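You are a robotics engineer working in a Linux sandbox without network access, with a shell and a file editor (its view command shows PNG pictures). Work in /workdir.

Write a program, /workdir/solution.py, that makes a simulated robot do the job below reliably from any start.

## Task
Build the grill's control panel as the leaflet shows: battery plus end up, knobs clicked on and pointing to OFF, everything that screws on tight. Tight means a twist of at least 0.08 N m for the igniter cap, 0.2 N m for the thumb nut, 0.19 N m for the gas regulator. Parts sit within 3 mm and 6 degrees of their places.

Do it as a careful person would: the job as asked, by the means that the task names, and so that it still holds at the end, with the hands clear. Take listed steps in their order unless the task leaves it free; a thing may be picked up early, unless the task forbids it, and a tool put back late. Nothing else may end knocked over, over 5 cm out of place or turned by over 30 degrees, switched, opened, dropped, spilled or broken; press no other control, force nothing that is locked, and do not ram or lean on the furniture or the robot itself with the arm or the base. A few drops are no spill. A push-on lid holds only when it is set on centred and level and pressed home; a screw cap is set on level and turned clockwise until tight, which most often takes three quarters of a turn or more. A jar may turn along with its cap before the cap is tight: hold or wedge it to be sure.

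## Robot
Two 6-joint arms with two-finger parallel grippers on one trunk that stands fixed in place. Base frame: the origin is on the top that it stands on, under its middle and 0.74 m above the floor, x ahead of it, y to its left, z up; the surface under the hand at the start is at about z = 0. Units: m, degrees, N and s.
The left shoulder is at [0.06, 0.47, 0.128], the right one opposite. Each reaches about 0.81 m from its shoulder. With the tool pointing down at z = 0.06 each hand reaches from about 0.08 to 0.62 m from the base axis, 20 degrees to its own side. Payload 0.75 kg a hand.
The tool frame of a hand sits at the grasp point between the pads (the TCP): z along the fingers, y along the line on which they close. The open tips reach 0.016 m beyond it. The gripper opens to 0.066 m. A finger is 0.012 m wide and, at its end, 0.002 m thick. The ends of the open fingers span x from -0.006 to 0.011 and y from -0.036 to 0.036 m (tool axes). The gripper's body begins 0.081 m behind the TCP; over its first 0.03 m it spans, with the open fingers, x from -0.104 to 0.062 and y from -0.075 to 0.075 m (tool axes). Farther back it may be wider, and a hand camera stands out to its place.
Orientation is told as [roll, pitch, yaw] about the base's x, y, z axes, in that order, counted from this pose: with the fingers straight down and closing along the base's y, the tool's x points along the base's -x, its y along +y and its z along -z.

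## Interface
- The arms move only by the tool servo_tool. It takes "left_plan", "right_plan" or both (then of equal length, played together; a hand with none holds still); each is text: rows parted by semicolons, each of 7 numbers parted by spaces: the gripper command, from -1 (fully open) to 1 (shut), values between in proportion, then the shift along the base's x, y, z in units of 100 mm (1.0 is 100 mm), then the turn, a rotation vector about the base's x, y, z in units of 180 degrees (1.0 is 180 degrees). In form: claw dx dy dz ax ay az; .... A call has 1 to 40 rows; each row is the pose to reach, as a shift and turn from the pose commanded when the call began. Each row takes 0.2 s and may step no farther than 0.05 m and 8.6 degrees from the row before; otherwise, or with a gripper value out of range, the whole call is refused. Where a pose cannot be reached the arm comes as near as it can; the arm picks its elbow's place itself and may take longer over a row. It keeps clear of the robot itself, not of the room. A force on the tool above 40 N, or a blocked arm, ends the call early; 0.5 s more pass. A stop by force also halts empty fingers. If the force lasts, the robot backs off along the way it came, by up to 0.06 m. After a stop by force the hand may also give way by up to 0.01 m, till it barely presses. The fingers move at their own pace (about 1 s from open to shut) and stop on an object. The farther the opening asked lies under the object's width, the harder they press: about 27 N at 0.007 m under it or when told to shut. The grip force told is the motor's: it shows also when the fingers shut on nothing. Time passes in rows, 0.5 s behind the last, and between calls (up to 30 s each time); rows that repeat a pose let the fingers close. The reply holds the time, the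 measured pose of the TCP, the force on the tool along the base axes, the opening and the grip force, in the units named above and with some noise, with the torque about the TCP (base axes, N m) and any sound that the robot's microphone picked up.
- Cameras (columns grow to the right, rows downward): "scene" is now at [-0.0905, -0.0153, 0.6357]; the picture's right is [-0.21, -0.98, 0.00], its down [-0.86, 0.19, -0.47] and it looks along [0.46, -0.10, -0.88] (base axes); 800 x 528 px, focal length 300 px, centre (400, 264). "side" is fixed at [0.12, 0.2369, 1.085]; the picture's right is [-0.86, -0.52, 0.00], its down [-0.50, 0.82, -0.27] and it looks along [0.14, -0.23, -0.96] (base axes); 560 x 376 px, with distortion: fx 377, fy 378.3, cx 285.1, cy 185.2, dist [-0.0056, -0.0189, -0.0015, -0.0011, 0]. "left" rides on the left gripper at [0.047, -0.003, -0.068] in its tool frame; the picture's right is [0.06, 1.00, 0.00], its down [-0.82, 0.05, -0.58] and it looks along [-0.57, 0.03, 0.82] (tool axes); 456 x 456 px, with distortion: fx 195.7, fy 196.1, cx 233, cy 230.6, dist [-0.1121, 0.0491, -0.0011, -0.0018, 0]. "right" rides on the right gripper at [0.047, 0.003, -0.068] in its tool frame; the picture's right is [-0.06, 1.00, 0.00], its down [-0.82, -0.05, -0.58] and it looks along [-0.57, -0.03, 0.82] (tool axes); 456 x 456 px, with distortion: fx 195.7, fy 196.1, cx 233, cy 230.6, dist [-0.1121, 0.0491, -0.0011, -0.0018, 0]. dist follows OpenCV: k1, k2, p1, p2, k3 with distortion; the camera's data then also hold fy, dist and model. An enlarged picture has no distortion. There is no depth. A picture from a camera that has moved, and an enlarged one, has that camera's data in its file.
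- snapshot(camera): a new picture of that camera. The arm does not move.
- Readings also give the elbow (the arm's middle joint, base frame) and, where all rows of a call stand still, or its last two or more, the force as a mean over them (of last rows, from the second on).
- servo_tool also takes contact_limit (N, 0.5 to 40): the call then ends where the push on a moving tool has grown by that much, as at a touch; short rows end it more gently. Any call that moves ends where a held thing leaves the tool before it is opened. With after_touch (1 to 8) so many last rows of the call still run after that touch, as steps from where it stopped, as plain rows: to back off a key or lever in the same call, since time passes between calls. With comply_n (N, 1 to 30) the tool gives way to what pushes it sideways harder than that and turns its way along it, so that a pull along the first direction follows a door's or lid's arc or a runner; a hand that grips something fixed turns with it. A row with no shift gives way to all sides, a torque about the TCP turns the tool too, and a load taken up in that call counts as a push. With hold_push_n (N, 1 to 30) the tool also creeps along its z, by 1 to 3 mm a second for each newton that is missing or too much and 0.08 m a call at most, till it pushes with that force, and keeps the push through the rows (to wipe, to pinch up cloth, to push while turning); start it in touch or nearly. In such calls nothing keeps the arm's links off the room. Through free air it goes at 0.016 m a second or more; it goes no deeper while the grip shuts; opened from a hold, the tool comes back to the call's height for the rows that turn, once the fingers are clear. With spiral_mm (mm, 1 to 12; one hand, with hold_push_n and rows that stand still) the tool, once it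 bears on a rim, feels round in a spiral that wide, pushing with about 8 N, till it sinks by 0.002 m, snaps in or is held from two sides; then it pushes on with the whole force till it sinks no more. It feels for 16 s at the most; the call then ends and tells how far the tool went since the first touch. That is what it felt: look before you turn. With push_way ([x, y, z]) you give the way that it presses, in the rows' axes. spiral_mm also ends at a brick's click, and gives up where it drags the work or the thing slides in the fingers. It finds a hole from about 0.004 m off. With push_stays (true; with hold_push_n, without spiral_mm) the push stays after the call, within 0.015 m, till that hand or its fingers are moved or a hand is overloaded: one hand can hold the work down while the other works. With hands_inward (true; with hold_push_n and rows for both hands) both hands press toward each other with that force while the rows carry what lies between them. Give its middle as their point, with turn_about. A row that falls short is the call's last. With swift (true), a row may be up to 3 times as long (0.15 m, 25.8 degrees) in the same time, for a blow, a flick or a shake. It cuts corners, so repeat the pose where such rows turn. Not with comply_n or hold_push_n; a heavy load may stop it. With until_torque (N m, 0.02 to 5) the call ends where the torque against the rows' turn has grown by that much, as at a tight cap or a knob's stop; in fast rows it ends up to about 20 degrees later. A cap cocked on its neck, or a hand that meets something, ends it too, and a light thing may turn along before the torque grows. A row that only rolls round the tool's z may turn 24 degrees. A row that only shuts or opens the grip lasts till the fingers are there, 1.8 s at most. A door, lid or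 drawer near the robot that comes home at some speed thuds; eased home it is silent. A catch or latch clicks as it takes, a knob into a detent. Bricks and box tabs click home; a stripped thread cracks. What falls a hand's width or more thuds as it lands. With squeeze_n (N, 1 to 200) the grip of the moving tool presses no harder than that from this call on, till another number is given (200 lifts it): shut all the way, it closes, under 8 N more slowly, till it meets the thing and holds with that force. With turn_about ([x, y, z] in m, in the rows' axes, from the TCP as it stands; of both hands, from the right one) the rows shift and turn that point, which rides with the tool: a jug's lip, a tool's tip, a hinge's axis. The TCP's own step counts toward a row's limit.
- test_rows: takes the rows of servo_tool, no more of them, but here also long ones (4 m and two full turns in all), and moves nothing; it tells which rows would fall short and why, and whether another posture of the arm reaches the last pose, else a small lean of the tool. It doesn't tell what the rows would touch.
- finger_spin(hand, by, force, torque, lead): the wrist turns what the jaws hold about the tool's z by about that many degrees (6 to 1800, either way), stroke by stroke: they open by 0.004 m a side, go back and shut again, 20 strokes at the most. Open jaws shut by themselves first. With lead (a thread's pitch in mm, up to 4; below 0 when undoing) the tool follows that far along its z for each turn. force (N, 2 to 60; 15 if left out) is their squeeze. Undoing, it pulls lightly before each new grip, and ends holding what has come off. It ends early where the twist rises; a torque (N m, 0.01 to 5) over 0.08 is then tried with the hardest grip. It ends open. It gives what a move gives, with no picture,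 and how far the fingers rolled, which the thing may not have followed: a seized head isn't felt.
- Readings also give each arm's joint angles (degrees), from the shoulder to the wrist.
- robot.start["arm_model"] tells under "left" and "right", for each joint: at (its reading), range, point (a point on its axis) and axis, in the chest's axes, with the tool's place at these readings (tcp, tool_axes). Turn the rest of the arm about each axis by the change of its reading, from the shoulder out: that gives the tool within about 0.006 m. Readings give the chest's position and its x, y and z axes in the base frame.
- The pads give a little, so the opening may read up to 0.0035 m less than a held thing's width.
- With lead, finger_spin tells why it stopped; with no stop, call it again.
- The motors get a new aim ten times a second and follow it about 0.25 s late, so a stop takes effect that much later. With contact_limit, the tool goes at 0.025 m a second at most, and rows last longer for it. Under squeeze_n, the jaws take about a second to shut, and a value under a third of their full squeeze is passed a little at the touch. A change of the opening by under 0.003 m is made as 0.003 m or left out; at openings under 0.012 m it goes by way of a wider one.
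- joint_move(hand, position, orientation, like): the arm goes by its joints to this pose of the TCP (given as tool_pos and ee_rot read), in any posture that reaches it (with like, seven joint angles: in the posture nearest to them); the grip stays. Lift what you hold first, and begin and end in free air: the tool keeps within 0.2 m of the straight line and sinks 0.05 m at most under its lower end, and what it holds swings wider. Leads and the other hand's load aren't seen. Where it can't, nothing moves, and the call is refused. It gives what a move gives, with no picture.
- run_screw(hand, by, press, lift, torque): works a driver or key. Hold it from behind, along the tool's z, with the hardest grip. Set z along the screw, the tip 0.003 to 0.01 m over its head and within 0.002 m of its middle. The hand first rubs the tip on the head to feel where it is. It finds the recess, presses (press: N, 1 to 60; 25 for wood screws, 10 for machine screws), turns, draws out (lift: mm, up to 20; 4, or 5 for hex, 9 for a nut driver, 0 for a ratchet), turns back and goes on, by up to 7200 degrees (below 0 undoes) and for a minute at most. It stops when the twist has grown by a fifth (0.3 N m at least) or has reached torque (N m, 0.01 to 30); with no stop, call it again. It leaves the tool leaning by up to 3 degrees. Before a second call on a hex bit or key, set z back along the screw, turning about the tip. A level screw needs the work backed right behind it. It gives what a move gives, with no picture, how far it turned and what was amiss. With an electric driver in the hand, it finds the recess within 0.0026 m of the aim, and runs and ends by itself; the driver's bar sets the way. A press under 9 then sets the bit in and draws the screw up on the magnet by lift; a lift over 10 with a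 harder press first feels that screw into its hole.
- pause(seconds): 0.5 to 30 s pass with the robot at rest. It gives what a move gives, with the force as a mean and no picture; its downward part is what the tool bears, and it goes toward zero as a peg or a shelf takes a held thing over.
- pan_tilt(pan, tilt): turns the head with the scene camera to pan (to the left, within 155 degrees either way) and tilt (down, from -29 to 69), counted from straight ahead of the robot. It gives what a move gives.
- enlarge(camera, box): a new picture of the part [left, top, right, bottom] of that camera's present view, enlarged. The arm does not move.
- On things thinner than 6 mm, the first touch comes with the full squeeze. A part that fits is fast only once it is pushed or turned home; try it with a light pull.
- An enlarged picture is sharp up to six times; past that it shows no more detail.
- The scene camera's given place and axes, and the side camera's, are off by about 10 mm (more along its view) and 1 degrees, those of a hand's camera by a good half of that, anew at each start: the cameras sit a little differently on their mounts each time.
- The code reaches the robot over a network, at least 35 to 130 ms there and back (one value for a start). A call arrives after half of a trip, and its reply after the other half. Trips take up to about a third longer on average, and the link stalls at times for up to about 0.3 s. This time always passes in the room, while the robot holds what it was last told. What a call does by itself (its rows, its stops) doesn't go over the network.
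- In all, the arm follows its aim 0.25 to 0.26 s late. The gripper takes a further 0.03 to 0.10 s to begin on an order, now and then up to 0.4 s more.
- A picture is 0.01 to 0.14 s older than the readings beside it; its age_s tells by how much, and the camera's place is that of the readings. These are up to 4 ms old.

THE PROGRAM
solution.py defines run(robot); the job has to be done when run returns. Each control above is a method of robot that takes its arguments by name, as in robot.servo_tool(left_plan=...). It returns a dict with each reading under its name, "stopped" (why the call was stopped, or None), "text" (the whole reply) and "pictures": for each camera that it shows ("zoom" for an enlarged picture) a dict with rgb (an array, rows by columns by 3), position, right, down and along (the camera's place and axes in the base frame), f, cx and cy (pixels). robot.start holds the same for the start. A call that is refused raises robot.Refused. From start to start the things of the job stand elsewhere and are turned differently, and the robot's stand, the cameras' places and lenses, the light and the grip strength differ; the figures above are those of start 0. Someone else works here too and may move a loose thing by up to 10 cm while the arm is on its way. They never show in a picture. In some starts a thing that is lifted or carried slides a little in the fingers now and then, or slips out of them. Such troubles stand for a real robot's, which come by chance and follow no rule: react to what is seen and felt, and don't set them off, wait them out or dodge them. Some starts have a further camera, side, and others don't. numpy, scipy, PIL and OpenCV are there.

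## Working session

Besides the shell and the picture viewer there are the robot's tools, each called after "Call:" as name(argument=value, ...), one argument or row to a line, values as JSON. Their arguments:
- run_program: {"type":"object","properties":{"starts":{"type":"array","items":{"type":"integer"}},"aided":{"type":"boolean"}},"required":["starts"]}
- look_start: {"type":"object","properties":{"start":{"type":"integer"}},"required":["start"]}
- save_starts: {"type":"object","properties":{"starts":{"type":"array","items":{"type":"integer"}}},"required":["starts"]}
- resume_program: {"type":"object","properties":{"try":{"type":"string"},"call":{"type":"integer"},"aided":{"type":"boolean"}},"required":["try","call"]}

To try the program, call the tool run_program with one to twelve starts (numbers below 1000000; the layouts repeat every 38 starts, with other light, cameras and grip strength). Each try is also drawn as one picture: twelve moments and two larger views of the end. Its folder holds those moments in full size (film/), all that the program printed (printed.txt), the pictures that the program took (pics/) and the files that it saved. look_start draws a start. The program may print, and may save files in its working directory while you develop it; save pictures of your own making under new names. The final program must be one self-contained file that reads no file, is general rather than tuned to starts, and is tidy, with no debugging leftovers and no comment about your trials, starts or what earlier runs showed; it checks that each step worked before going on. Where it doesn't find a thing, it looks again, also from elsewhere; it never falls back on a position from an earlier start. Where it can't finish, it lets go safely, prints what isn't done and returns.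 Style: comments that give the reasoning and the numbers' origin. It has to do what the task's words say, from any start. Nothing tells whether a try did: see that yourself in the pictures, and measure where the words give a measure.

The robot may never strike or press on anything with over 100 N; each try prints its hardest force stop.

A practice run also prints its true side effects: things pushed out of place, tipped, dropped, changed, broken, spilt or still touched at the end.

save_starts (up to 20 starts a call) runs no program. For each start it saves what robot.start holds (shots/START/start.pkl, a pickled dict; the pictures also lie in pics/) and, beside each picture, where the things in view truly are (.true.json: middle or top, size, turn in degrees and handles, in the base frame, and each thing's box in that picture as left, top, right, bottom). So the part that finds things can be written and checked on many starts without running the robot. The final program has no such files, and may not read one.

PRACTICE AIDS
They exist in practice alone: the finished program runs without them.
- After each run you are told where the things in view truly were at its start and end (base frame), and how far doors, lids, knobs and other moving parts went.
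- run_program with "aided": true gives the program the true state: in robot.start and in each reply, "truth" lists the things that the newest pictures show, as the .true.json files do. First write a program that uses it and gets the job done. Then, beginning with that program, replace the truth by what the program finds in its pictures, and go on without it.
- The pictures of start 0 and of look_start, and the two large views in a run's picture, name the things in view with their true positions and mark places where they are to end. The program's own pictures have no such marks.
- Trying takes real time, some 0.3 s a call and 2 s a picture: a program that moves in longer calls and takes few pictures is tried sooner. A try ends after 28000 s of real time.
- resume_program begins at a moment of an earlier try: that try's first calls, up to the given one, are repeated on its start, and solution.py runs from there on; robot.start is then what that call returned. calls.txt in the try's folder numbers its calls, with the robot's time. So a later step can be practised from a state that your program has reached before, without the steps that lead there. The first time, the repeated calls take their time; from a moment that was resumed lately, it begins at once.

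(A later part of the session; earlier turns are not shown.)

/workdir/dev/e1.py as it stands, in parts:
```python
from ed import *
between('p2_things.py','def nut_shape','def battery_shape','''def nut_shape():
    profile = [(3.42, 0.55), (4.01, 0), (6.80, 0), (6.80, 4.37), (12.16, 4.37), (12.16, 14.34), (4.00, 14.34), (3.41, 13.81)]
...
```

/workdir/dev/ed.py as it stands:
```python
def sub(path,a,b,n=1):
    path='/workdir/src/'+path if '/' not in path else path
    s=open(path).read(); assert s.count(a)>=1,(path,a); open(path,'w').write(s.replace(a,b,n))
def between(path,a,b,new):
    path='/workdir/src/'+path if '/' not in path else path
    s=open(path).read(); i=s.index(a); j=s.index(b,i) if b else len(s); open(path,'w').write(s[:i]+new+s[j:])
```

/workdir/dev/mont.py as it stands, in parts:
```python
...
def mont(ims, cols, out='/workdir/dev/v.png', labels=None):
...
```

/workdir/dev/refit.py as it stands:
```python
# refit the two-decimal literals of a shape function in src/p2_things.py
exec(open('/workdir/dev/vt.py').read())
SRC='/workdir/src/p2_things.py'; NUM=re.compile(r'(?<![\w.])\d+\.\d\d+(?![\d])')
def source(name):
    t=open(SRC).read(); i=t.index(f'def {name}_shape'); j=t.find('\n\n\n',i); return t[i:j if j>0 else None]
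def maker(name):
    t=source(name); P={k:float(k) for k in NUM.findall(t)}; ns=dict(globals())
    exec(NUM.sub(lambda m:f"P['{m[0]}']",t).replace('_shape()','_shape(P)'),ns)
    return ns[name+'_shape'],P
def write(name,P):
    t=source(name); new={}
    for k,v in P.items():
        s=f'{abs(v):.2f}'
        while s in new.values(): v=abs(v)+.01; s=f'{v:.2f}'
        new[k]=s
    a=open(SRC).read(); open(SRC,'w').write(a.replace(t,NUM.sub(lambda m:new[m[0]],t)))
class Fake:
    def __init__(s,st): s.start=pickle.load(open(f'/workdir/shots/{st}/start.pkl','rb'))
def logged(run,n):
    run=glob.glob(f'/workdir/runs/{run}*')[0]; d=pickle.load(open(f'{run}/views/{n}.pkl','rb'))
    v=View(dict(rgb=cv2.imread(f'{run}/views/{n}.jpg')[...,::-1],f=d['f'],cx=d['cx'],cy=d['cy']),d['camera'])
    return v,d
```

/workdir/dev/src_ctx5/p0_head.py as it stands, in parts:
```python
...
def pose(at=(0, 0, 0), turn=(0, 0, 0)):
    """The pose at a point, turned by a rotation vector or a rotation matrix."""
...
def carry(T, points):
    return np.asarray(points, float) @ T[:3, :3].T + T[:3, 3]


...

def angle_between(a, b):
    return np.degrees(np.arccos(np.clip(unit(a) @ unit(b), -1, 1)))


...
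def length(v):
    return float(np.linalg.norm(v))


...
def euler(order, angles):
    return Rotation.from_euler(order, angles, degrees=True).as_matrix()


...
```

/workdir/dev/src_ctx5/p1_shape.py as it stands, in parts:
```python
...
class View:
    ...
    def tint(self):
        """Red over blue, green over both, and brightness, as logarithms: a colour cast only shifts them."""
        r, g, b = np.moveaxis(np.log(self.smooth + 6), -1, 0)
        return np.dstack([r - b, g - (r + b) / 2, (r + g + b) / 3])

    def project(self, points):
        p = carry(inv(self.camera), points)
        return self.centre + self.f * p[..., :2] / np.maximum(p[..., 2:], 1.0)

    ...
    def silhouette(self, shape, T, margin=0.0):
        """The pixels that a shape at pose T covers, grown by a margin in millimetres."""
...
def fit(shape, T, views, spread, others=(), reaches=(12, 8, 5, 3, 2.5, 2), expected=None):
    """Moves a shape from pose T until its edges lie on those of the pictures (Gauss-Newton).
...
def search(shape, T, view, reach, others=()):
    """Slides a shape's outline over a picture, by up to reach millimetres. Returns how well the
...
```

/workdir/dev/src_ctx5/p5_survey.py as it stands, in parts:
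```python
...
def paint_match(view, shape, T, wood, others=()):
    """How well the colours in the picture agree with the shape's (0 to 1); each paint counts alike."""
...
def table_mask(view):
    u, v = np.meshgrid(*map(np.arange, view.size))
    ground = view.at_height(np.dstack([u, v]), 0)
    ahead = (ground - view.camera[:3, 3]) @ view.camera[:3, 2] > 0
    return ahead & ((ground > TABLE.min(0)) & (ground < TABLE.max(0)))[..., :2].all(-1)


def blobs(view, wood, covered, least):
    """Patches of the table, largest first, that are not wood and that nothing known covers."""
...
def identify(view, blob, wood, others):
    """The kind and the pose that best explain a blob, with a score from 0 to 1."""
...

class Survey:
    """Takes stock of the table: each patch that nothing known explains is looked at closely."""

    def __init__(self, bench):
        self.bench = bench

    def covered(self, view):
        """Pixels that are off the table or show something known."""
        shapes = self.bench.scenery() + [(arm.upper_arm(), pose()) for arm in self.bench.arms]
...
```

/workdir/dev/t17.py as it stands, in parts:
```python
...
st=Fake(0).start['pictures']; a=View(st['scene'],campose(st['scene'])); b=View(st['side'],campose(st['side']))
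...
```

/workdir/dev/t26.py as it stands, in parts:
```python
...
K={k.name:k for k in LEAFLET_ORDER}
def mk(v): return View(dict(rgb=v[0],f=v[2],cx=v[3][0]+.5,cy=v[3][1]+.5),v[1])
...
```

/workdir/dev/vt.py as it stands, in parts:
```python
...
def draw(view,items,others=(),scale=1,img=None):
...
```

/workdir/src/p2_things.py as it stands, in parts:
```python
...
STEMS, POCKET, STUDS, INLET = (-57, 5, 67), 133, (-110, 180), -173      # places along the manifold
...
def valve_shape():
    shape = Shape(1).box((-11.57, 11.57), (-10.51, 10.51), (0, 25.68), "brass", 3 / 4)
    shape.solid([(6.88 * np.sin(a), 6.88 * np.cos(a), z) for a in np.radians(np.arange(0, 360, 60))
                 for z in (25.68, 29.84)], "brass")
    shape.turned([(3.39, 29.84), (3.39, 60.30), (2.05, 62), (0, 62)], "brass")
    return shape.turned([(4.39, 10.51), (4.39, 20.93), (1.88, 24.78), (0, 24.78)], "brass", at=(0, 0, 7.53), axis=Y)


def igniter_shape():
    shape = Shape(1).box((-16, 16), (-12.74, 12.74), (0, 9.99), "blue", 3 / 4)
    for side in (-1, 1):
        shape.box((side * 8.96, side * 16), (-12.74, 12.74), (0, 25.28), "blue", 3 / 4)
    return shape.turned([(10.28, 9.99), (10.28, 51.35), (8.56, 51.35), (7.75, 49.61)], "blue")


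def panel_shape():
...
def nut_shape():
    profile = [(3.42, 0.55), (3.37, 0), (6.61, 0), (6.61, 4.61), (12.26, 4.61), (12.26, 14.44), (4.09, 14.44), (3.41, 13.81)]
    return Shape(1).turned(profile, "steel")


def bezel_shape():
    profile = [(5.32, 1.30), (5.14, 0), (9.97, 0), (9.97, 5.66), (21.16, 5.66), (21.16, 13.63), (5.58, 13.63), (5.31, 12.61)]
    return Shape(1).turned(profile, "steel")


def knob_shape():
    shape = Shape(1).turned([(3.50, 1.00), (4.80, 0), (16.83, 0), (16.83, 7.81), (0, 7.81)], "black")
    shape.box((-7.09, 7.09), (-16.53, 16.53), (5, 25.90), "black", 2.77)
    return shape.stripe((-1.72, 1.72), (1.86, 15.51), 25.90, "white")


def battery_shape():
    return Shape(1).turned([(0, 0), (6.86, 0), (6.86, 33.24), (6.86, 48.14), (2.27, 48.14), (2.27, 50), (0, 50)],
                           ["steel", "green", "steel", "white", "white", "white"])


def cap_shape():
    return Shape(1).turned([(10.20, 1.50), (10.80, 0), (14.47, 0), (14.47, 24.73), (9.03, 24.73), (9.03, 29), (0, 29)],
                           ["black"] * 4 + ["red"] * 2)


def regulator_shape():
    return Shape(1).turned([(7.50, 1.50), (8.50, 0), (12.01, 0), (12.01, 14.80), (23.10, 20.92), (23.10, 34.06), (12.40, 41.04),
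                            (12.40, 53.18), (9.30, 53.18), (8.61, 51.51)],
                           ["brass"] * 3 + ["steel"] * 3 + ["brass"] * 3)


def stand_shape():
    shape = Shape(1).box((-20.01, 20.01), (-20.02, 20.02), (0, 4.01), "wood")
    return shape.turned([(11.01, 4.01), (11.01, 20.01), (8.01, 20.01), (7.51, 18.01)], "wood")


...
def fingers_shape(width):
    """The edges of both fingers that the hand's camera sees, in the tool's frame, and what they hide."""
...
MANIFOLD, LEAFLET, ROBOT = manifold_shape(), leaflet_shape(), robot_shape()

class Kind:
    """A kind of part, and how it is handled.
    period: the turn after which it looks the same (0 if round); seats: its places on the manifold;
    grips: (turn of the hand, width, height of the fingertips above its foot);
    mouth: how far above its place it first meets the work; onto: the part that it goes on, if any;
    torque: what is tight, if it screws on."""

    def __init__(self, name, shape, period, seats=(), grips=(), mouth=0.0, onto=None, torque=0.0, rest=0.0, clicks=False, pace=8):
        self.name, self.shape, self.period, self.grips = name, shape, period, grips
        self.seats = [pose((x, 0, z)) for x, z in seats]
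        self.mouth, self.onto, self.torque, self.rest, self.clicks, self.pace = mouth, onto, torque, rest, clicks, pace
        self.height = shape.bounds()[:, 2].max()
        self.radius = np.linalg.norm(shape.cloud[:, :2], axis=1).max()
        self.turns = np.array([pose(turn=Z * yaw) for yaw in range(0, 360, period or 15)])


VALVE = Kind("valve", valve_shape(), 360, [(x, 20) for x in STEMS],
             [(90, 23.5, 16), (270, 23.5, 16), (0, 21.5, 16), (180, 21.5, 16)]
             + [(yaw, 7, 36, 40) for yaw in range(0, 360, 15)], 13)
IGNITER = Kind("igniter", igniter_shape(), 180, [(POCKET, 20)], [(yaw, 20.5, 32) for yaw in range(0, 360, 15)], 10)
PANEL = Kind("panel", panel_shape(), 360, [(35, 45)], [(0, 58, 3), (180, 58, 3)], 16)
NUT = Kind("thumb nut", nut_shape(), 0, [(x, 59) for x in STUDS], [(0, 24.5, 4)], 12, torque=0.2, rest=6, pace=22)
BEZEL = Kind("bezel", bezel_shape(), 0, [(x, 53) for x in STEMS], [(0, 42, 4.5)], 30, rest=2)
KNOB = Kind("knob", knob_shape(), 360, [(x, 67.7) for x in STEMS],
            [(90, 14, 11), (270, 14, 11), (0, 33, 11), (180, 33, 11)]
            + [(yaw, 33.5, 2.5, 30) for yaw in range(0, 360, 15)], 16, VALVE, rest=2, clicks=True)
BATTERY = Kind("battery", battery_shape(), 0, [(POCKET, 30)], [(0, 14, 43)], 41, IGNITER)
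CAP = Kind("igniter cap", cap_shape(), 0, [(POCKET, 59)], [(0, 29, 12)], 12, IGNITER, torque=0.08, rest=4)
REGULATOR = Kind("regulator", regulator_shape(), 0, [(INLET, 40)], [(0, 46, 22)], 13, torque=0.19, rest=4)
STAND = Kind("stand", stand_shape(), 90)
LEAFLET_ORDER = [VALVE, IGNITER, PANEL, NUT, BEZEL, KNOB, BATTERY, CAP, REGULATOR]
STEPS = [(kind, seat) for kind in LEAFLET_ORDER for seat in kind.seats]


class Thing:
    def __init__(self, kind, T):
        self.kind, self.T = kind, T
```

View /workdir/dev/v.png

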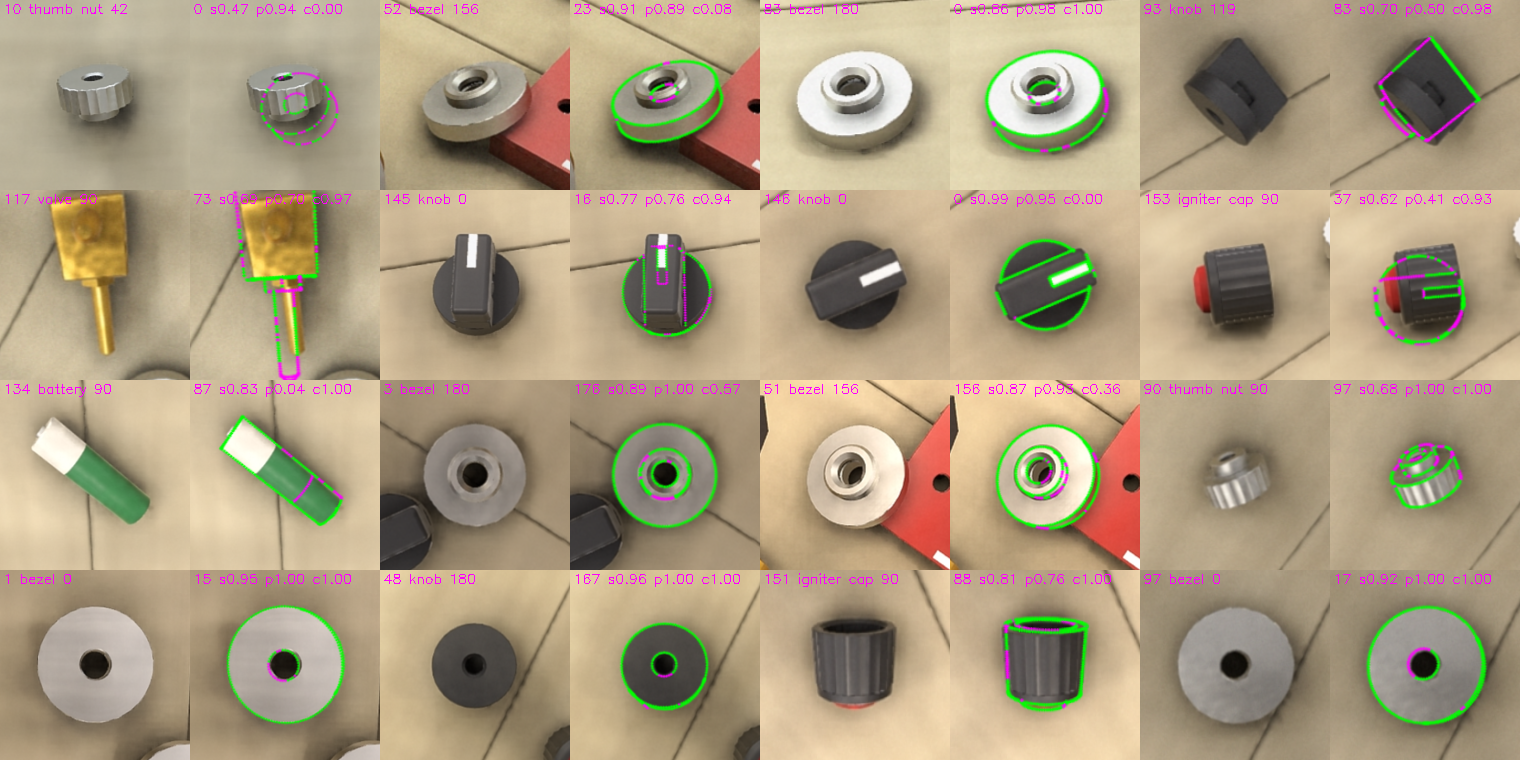

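```bash
cd /workdir/dev; cat > t33.py <<'E'
__name__='x'; exec(open('/workdir/dev/t26.py').read())
F=pickle.load(open('fallen.pkl','rb')); out={}
ST={s:pickle.load(open(f'/workdir/runs/035_start{s}/state0.pkl','rb')) for s in set(f[0] for f in F)}
for i,(s,n,tl,v,T,sup) in enumerate(F):
    if v[4] is not None: continue
    view=mk(v); st=ST[s]; k=K[n]
    oth=[(MANIFOLD,st['manifold'],1)]
    cov=~table_mask(view)|np.any([view.silhouette(a,b,5) for a,b,_ in oth],axis=0)
    wood=np.median(view.tint[~cov],axis=0); sil=view.silhouette(k.shape,T)
    bl=max(blobs(view,wood,cov,40),key=lambda b:(b&sil).sum(),default=None)
    if bl is None or not (bl&sil).any(): print('noblob',i,s,n); continue
    sc,th=identify(view,bl,wood,oth); out.setdefault((n,tl),[]).append(f"{sc:.2f}"+('' if th.kind is k else th.kind.name[:5]+f'[{i}]'))
for k,v in sorted(out.items()): print(k,*v)
E
OMP_NUM_THREADS=1 python3 t33.py; sed -n 1,200p t17.py | head -40
```

```text
noblob 10 10 thumb nut
noblob 147 9 knob
('battery', 90) 0.19bezel[40] 0.17bezel[101] 0.19thumb[136]
('bezel', 0) 0.97 0.96 0.98 0.95 0.97 0.96
('bezel', 156) 0.48panel[52]
('bezel', 180) 0.74 0.86 0.85 0.89 0.89
('igniter', 90) 0.35 0.32 0.28 0.21 0.39 0.14knob[162]
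('igniter cap', 0) 0.84
('igniter cap', 90) 0.21bezel[58] 0.22bezel[153]
('igniter cap', 180) 0.28
('knob', 0) 0.86 0.88 0.86 0.89 0.84
('knob', 42) 0.37panel[165]
('knob', 119) 0.21bezel[22] 0.23 0.21bezel[95] 0.22
('knob', 180) 0.23 0.42bezel[137]
('regulator', 62) 0.18batte[89]
('thumb nut', 0) 0.90 0.95 0.92
('thumb nut', 90) 0.37
('thumb nut', 180) 0.80 0.81 0.82 0.67
('valve', 0) 0.83 0.88 0.87 0.66
('valve', 90) 0.29 0.23 0.33 0.27 0.39 0.43 0.23 0.18regul[140] 0.28
exec(open('/workdir/dev/refit.py').read())
st=Fake(0).start['pictures']; a=View(st['scene'],campose(st['scene'])); b=View(st['side'],campose(st['side']))
def plane(v,p,q):
    P=v.at_height(np.array([p,q],float),0); e=v.camera[:3,3]; n=unit(np.cross(P[0]-e,P[1]-e)); return n,n@e
for z in (30,200,400,600): print(z,b.at_height(np.array([[385,239],[450,245],[500,249],[545,251.]]),z)[:,:2].ravel())
for s in (0,1,2,3,4):
    d=pickle.load(open(f'/workdir/runs/014_start{s}/data.pkl','rb')); print(np.unique(np.round([t['camera'][:3,3] for t in d['tiles']]),axis=0).tolist())
ims=[]
for s in (0,1,2,5):
    d=pickle.load(open(f'/workdir/runs/014_start{s}/data.pkl','rb')); v=View(d['tiles'][4],d['tiles'][4]['camera']); im=v.rgb[...,::-1].copy()
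    for lean,c in((0,(0,0,255)),(-.15,(0,255,0)),(-.3,(255,0,0))):
        for z in range(0,500,25): cv2.circle(im,tuple(np.round(v.project(np.array([-60+lean*z,0,z]))).astype(int).tolist()),3,c,-1)
    ims.append(cv2.resize(im,(600,396)))
mont(ims,2)
```

```bash
cd /workdir; cat > dev/ins.py <<'E'
import sys,glob,re
for f in sorted(glob.glob(f'/workdir/runs/{sys.argv[1]}*/log.txt')):
    L=[re.sub(' +',' ',l.strip()) for l in open(f)]; kind=None; row=[]
    for i,l in enumerate(L):
        if 'PICK' in l: kind=l.split('PICK ')[1][:5]
        m=re.search(r'lowered (\S+) (\[.*?\])',l)
        if m:
            row.append(f"{kind}:{float(m[1]):.0f}")
            if float(m[1])>2.5 and len(sys.argv)>2:
                al=[x for x in L[:i] if 'aligned' in x][-1]; sp=[x for x in L[i:i+8] if 'spiral' in x]
                print('  ',kind,al.split('hold')[0].split('aligned')[1],al.split('TRUE')[-1][:22] if 'TRUE' in al else '','low',m[2],sp and sp[0].split('None')[-1][:150])
    print(f.split('/')[-2],*row)
E
python3 dev/ins.py 034 v
```

```text
   bezel  [ 0.3 -0.1 35.6 -0.3 -0.1 -0.2]   [ 5. 0.2 96. ] foot 8 low [ 1.1 -0.5 4.8 -0.2 -0.3 0.4] [572] ! servo_tool {'hold_push_n': 10, 'push_way': [0, 0, -1], 'spiral_mm': 3} {'the left tool went since the first touch': '[0.0023, -0.0042, -0.0023
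   batte  [ 0.4 -0.6 42.4 -0.2 0. 0. ]   [132. 1.6 93. ] foot  low [ 0.5 0.8 4.4 0.5 -0.6 -0.3] [716] ! servo_tool {'hold_push_n': 10, 'push_way': [0, 0, -1], 'spiral_mm': 3} {'the right tool went since the first touch': '[-0.0003, 0.0, -0.0019]'
   ignit  [ 0.3 0.5 15.4 -0.3 0.1 -0.1]   [131.1 -0.4 89. ] foo low [ 1.4 0.6 6.7 0.5 -0.7 0. ] [745] ! servo_tool {'hold_push_n': 10, 'push_way': [0, 0, -1], 'spiral_mm': 3} {'the right tool went since the first touch': '[0.0005, 0.0001, -0.0017
034_start1 valve:0 valve:0 valve:1 ignit:1 panel:0 thumb:2 thumb:0 bezel:1 bezel:3 bezel:0 knob :0 knob :-0 knob :-0 batte:4 ignit:3 regul:2
   panel  [-0.6 0.7 20. 0.3 -0.2 -0.1]   [36. -1.4 71. ] foot  low [ 3.8 1. 10.5 0.8 -0.9 1.3] [337] ! servo_tool {'hold_push_n': 10, 'push_way': [0, 0, -1], 'spiral_mm': 3} {'the right tool went since the first touch': '[-0.0003, -0.0004, -0.00
   thumb  [ 0.4 0.1 14.5 -0.1 -0.1 -0.1]   [-110. 1.1 80. ] foot low [ 0.4 -0.7 12. -0.3 -0.2 -0.1] [365] ! servo_tool {'hold_push_n': 10, 'push_way': [0, 0, -1], 'spiral_mm': 3} (left hand): it sank and bears again, or is held from two sides {'the l
034_start2 valve:1 valve:1 valve:1 ignit:1 panel:11 thumb:6
   ignit  [-0.3 -0.5 14.8 -0.1 0.2 0. ]   [134.1 0.7 60. ] foot low [ 1.1 -2. 10. -0.7 -0.3 0.2] [210] ! servo_tool {'hold_push_n': 10, 'push_way': [0, 0, -1], 'spiral_mm': 3} (left hand): it sank and bears again, or is held from two sides {'the l
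   bezel  [ 0.1 -0.1 32.8 0.1 -0.1 -0.3]   [-58.1 1. 92. ] foot  low [ 0.3 -0.4 18.3 -0.4 -0.4 0.2] [501] ! servo_tool {'hold_push_n': 10, 'push_way': [0, 0, -1], 'spiral_mm': 3} {'the left tool went since the first touch': '[0.0004, 0.0015, 0.0004]'
   bezel  [-0.5 -0.2 31. -0.1 -0.2 0.2]   [ 5. 1.2 90. ] foot 8 low [-1.3 0.7 5.9 0.3 -0.2 0.4] [537] ! servo_tool {'hold_push_n': 10, 'push_way': [0, 0, -1], 'spiral_mm': 3} {'the right tool went since the first touch': '[-0.0005, -0.0024, 0.000
034_start3 valve:1 valve:1 valve:0 ignit:10 panel:1 thumb:2 thumb:1 bezel:16 bezel:4 bezel:0 knob :1 knob :0 knob :-0 batte:2 ignit:1 regul:1
034_start4 valve:1
   ignit  [ 0.1 -0.7 16.7 -0.1 -0. -0. ]   [133.1 -1.4 61. ] foo low [-0. -1.1 9.5 -0.7 -0.1 -0.2] [168] ! servo_tool {'hold_push_n': 10, 'push_way': [0, 0, -1], 'spiral_mm': 3} {'the left tool went since the first touch': '[0.0002, 0.0019, -0.0005]
034_start5 valve:2 valve:1 valve:1 ignit:10 panel:1 thumb:1 thumb:-0 bezel:-1 bezel:1 bezel:1 knob :0 knob :0 knob :-0 batte:1 ignit:0 regul:1
   valve  [-0.5 0.3 14.5 -0. 0.1 -0.1]   [ 5. 7. 65.] foot 33  low [ 0.9 -1.7 11.5 -0.3 -0.1 -0.1] [125] ! servo_tool {'hold_push_n': 10, 'push_way': [0, 0, -1], 'spiral_mm': 3} (left hand): it sank and bears again, or is held from two sides {'the l
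   bezel  [ 0.1 0.3 31.8 0.1 -0.1 0.1]   [ 5. 0. 92.] foot 84  low [-0.5 -1.9 5.7 -0.7 -0.1 -0.2] [589] ! servo_tool {'hold_push_n': 10, 'push_way': [0, 0, -1], 'spiral_mm': 3} (left hand): it sank and bears again, or is held from two sides {'the l
034_start6 valve:1 valve:11 valve:0 ignit:1 panel:0 thumb:2 thumb:0 bezel:-0 bezel:4 bezel:-0 knob :-1 knob :-0 knob :-0
   ignit  [ 0.4 -0.2 11.7 -0.2 -0.1 0. ]   [133. 0. 55.] foot 28 low [ 0.5 -1.1 2.9 -0.4 -0.2 -0.1] [187] ! servo_tool {'hold_push_n': 10, 'push_way': [0, 0, -1], 'spiral_mm': 3} {'the left tool went since the first touch': '[-0.0005, 0.0012, -0.0013
   bezel  [-0. -0.1 35. -0. -0.3 0.1]   [-57. 1. 96.] foot 88 low [ 0.2 -1.5 4.6 -0.5 -0.2 -0.2] [470] ! servo_tool {'hold_push_n': 10, 'push_way': [0, 0, -1], 'spiral_mm': 3} {'the left tool went since the first touch': '[-0.0005, 0.002, -0.0024]
   batte  [ 0.2 0.1 44.5 0.1 -0. -0.4]   [131. 1. 97.] foot 72 low [ 0.8 1.1 2.8 0.3 -0.1 0.1] [669] ! servo_tool {'hold_push_n': 10, 'push_way': [0, 0, -1], 'spiral_mm': 3} {'the right tool went since the first touch': '[-0.004, 0.0006, -0.0009
034_start7 valve:1 valve:2 valve:1 ignit:3 panel:0 thumb:2 thumb:1 bezel:3 bezel:1 bezel:-1 knob :-0 knob :-0 knob :-0 batte:3 ignit:1 regul:1
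034_start8 valve:1
```

```bash
cd /workdir/dev; cat > e2.py <<'E'
from ed import *
between('p2_things.py','class Kind:',None,'''class Kind:
    """A kind of part, and how it is handled.
    period: the turn after which it looks the same (0 if it is round)
    seats: its places on the manifold, as (x, height of its foot)
    grips: (turn of the hand, width, height of the fingertips over its foot, and a cost if second best)
    waist: (width, height) of a round piece by which it can be taken however it lies
    steady: the lean from which it still settles on its foot, about half of the one that topples it
    mouth, rest: how far over its seat it first meets the work, and how far it stands before it is fastened
    onto: the part that it goes on, if any
    torque: what is tight (N m), if it screws on; clicks: whether it is pressed on until it clicks"""

    def __init__(self, name, shape, period, seats=(), grips=(), waist=None, steady=0, mouth=0, rest=0,
                 onto=None, torque=0.0, clicks=False):
        self.name, self.shape, self.period, self.grips = name, shape, period, grips
        self.seats = [pose((x, 0, z)) for x, z in seats]
        self.waist, self.steady, self.mouth, self.rest = waist, steady, mouth, rest
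        self.onto, self.torque, self.clicks = onto, torque, clicks
        self.skin = np.vstack(shape.hulls + [shape.edges[:, :3], shape.faces[:, :3]])
        self.height = self.skin[:, 2].max()
        self.radius = np.linalg.norm(self.skin[:, :2], axis=1).max()
        self.turns = np.array([pose(turn=Z * yaw) for yaw in range(0, 360, period or 15)])

    def lying(self, R):
        """Its pose on the table when it is turned by R and has its middle over the origin."""
        return pose(np.r_[-R[:2, 2] * self.height / 2, -(self.skin @ R[2, :3]).min()], R[:3, :3])


ALL_ROUND = range(0, 360, 15)
VALVE = Kind("valve", valve_shape(), 360, [(x, 20) for x in STEMS],
             [(90, 23.5, 16), (270, 23.5, 16), (0, 21.5, 16), (180, 21.5, 16)] + [(a, 7, 36, 40) for a in ALL_ROUND],
             waist=(7, 41), steady=16, mouth=13)
IGNITER = Kind("igniter", igniter_shape(), 180, [(POCKET, 20)], [(a, 20.5, 32) for a in ALL_ROUND],
               waist=(20.5, 39), steady=16, mouth=10)
PANEL = Kind("panel", panel_shape(), 360, [(35, 45)], [(0, 58, 3), (180, 58, 3)], mouth=16)
NUT = Kind("thumb nut", nut_shape(), 0, [(x, 59) for x in STUDS], [(0, 24.5, 4)],
           waist=(24.5, 9.5), steady=16, mouth=12, rest=6, torque=0.2)
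BEZEL = Kind("bezel", bezel_shape(), 0, [(x, 53) for x in STEMS], [(0, 42, 4.5)],
             waist=(42, 9.6), steady=22, mouth=30, rest=2)
KNOB = Kind("knob", knob_shape(), 360, [(x, 67.7) for x in STEMS],
            [(90, 14, 11), (270, 14, 11), (0, 33, 11), (180, 33, 11)] + [(a, 33.5, 2.5, 30) for a in ALL_ROUND],
            waist=(33.5, 6.5), steady=36, mouth=16, rest=2, onto=VALVE, clicks=True)
BATTERY = Kind("battery", battery_shape(), 0, [(POCKET, 30)], [(0, 14, 43)], waist=(14, 30), mouth=41, onto=IGNITER)
CAP = Kind("igniter cap", cap_shape(), 0, [(POCKET, 62)], [(0, 29, 12)],
           waist=(29, 14), steady=22, mouth=9.5, rest=3, onto=IGNITER, torque=0.08)
REGULATOR = Kind("regulator", regulator_shape(), 0, [(INLET, 40)], [(0, 46, 22)],
                 waist=(46, 27.5), steady=10, mouth=13, rest=4, torque=0.19)
STAND = Kind("stand", stand_shape(), 90)
LEAFLET_ORDER = [VALVE, IGNITER, PANEL, NUT, BEZEL, KNOB, BATTERY, CAP, REGULATOR]
STEPS = [(kind, seat) for kind in LEAFLET_ORDER for seat in kind.seats]


class Thing:
    def __init__(self, kind, T):
        self.kind, self.T = kind, T

    @property
    def middle(self):
        return carry(self.T, Z * self.kind.height / 2)
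''')
sub('p0_head.py','def angle_between','''def tilt_of(T):
    return angle_between(T[:3, 2], Z)


def angle_between''')
sub('p5_survey.py','class Survey:','''def merit(view, shape, found, wood, others):
    """Compares fits in one picture: each edge found speaks for a pose, each one missed against it.
    Left alone, the parts lie flat, on their sides or (the knob) at 120 degrees."""
    natural = min(abs(tilt_of(found.T) - tilt) for tilt in (0, 90, 120, 180)) < 6
    return ((2 * found.support - 1) * np.sqrt(found.count * paint_match(view, shape, found.T, wood, others))
            * (1 if natural else 0.75))


def recognise(kind, at, view, reach, wood, others, tilts=range(0, 181, 15)):
    """The best fit of a part whose middle is within reach of a point, however it lies on the table."""
    fits = []
    for tilt in tilts:
        flat = tilt % 180 == 0
        guesses = [pose(at * (1, 1, 0), Z * yaw) @ kind.lying(euler("YZ", (tilt, spin)))
                   for spin in range(0, 1 if flat else kind.period or 1, 45)
                   for yaw in range(0, kind.period or 1 if flat else 360, 15)]
        found = sorted((search(kind.shape, T, view, reach) for T in guesses), key=lambda each: -each[0])
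        give = 0.7 if flat else 4
        fits += [fit(kind.shape, T, [view], (10, 10, 1.5, give, give, 10), others, (22, 15, 10, 7, 5, 3, 2))
                 for _, T in found[:6 if tilt % 30 == 0 else 3]]
    fits = sorted(fits, key=lambda each: -each.support)[:15]
    return max(fits, key=lambda each: merit(view, kind.shape, each, wood, others))


class Survey:''')
E
python3 e2.py; cat > t34.py <<'E'
__name__='x'; exec(open('/workdir/dev/t26.py').read())
F=pickle.load(open('fallen.pkl','rb')); part=int(sys.argv[1]); out=[]; t0=time.time()
ST={s:pickle.load(open(f'/workdir/runs/035_start{s}/state0.pkl','rb')) for s in set(f[0] for f in F)}
for i,(s,n,tl,v,T,sup) in enumerate(F):
    if i%2!=part: continue
    view=mk(v); st=ST[s]; k=K[n]; mid=carry(T,Z*k.height/2)
    oth=[(MANIFOLD,st['manifold'],1)]+([(fingers_shape(round(v[5])),v[4],1.5)] if v[4] is not None else [])
    cov=~table_mask(view)|np.any([view.silhouette(a,b,5) for a,b,_ in oth],axis=0)
    wood=np.median(view.tint[~cov] if (~cov).sum()>500 else view.tint.reshape(-1,3),axis=0)
    f=recognise(k,mid+(2,-2,0),view,14,wood,oth); p=paint_match(view,k.shape,f.T,wood,oth); e=angle_between(f.T[:3,2],T[:3,2])
    out.append((f.support,p))
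    if e>10 or abs(tilt_of(f.T)-tl)>8 or f.support*p<.55: print(f"{i}{'H' if v[4] is None else 'h'} {n} {tl} -> {tilt_of(f.T):.0f} axis err {e:.0f} sup {f.support:.2f} (was {sup:.2f}) paint {p:.2f}")
print(np.quantile(out,[.05,.1,.5],axis=0).T,(time.time()-t0)/len(out))
E
(OMP_NUM_THREADS=1 python3 t34.py 0 & OMP_NUM_THREADS=1 python3 t34.py 1; wait)
```

```text
24h thumb nut 0 -> 9 axis err 9 sup 0.89 (was 0.84) paint 1.00
52H bezel 156 -> 23 axis err 179 sup 0.91 (was 0.86) paint 0.90
90h thumb nut 90 -> 91 axis err 176 sup 0.69 (was 0.74) paint 1.00
134h battery 90 -> 89 axis err 177 sup 0.78 (was 0.83) paint 0.62
136H battery 90 -> 88 axis err 0 sup 1.00 (was 1.00) paint 0.36
150H valve 90 -> 91 axis err 1 sup 0.87 (was 0.84) paint 0.55
152h igniter cap 90 -> 85 axis err 175 sup 0.78 (was 0.82) paint 0.90
[[0.74 0.78 0.91]
 [0.64 0.81 1.  ]] 2.4728268398958093
39h battery 90 -> 90 axis err 0 sup 0.87 (was 0.89) paint 0.63
55H knob 119 -> 118 axis err 123 sup 0.96 (was 0.52) paint 0.99
77H bezel 180 -> 0 axis err 180 sup 0.88 (was 0.79) paint 0.98
83H bezel 180 -> 0 axis err 179 sup 0.86 (was 0.75) paint 0.98
89H regulator 62 -> 62 axis err 122 sup 0.87 (was 0.42) paint 0.97
91h thumb nut 90 -> 91 axis err 176 sup 0.69 (was 0.68) paint 1.00
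163h knob 42 -> 43 axis err 24 sup 0.85 (was 0.54) paint 0.93
[[0.77 0.82 0.89]
 [0.75 0.89 0.99]] 2.599938841093154
```

```bash
cd /workdir/dev; cat > t35.py <<'E'
__name__='x'; exec(open('/workdir/dev/t26.py').read())
F=pickle.load(open('fallen.pkl','rb')); ims=[];lab=[]
for i in map(int,sys.argv[1:]):
    s,n,tl,v,T,sup=F[i]; st=pickle.load(open(f'/workdir/runs/035_start{s}/state0.pkl','rb'))
    view=mk(v); k=K[n]; mid=carry(T,Z*k.height/2)
    oth=[(MANIFOLD,st['manifold'],1)]+([(fingers_shape(round(v[5])),v[4],1.5)] if v[4] is not None else [])
    cov=~table_mask(view)|np.any([view.silhouette(a,b,5) for a,b,_ in oth],axis=0)
    wood=np.median(view.tint[~cov] if (~cov).sum()>500 else view.tint.reshape(-1,3),axis=0)
    f=recognise(k,mid+(2,-2,0),view,14,wood,oth)
    u=view.project(mid); r=int(33*view.f/length(view.camera[:3,3]-T[:3,3]))
    print(i,'wood',wood,'tint along axis',[ (view.tint[tuple(view.project(carry(f.T,Z*z)+Z*5).astype(int)[::-1])]-wood).round(2).tolist() for z in (.2*k.height,.85*k.height)])
    for im,l in ((view.rgb[...,::-1].copy(),f'{i} {n} {tl}'),(draw(view,[(k.shape,f.T)]),f"{tilt_of(f.T):.0f} s{f.support:.2f} n{f.count}")):
        ims.append(cv2.resize(cv2.getRectSubPix(im,(2*r,2*r),tuple(map(float,u))),(250,250),interpolation=cv2.INTER_AREA)); lab.append(l)
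mont(ims,6,labels=lab)
E
OMP_NUM_THREADS=1 python3 t35.py 90 91 134 136 152 39 87 88 89
```

```text
90 wood [0.28 0.05 5.11] tint along axis [[-0.18000000715255737, -0.03999999910593033, -0.1599999964237213], [-0.2199999988079071, -0.03999999910593033, -0.10999999940395355]]
91 wood [0.28 0.05 5.17] tint along axis [[-0.23000000417232513, -0.03999999910593033, 0.1899999976158142], [-0.20999999344348907, -0.03999999910593033, -0.009999999776482582]]
134 wood [0.28 0.05 5.29] tint along axis [[-0.3700000047683716, 0.4300000071525574, -0.550000011920929], [-0.20000000298023224, -0.029999999329447746, 0.23999999463558197]]
136 wood [0.24 0.06 5.24] tint along axis [[-0.3499999940395355, 0.3199999928474426, -0.44999998807907104], [-0.2199999988079071, -0.05000000074505806, 0.25]]
152 wood [0.32 0.04 5.27] tint along axis [[-0.23999999463558197, -0.07000000029802322, -0.8999999761581421], [0.5400000214576721, -0.3499999940395355, -0.6399999856948853]]
39 wood [0.38 0.06 5.27] tint along axis [[-0.38999998569488525, 0.49000000953674316, -0.8600000143051147], [-0.1899999976158142, -0.03999999910593033, 0.1899999976158142]]
87 wood [0.26 0.04 5.04] tint along axis [[0.5099999904632568, 0.12999999523162842, -0.36000001430511475], [0.8399999737739563, 0.25, -0.46000000834465027]]
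88 wood [0.26 0.04 5.1 ] tint along axis [[-0.27000001072883606, -0.05000000074505806, 0.009999999776482582], [0.8199999928474426, 0.25, -0.28999999165534973]]
89 wood [0.23 0.03 5.17] tint along axis [[0.8600000143051147, 0.25, -0.5600000023841858], [0.8199999928474426, 0.25, -0.38999998569488525]]
```

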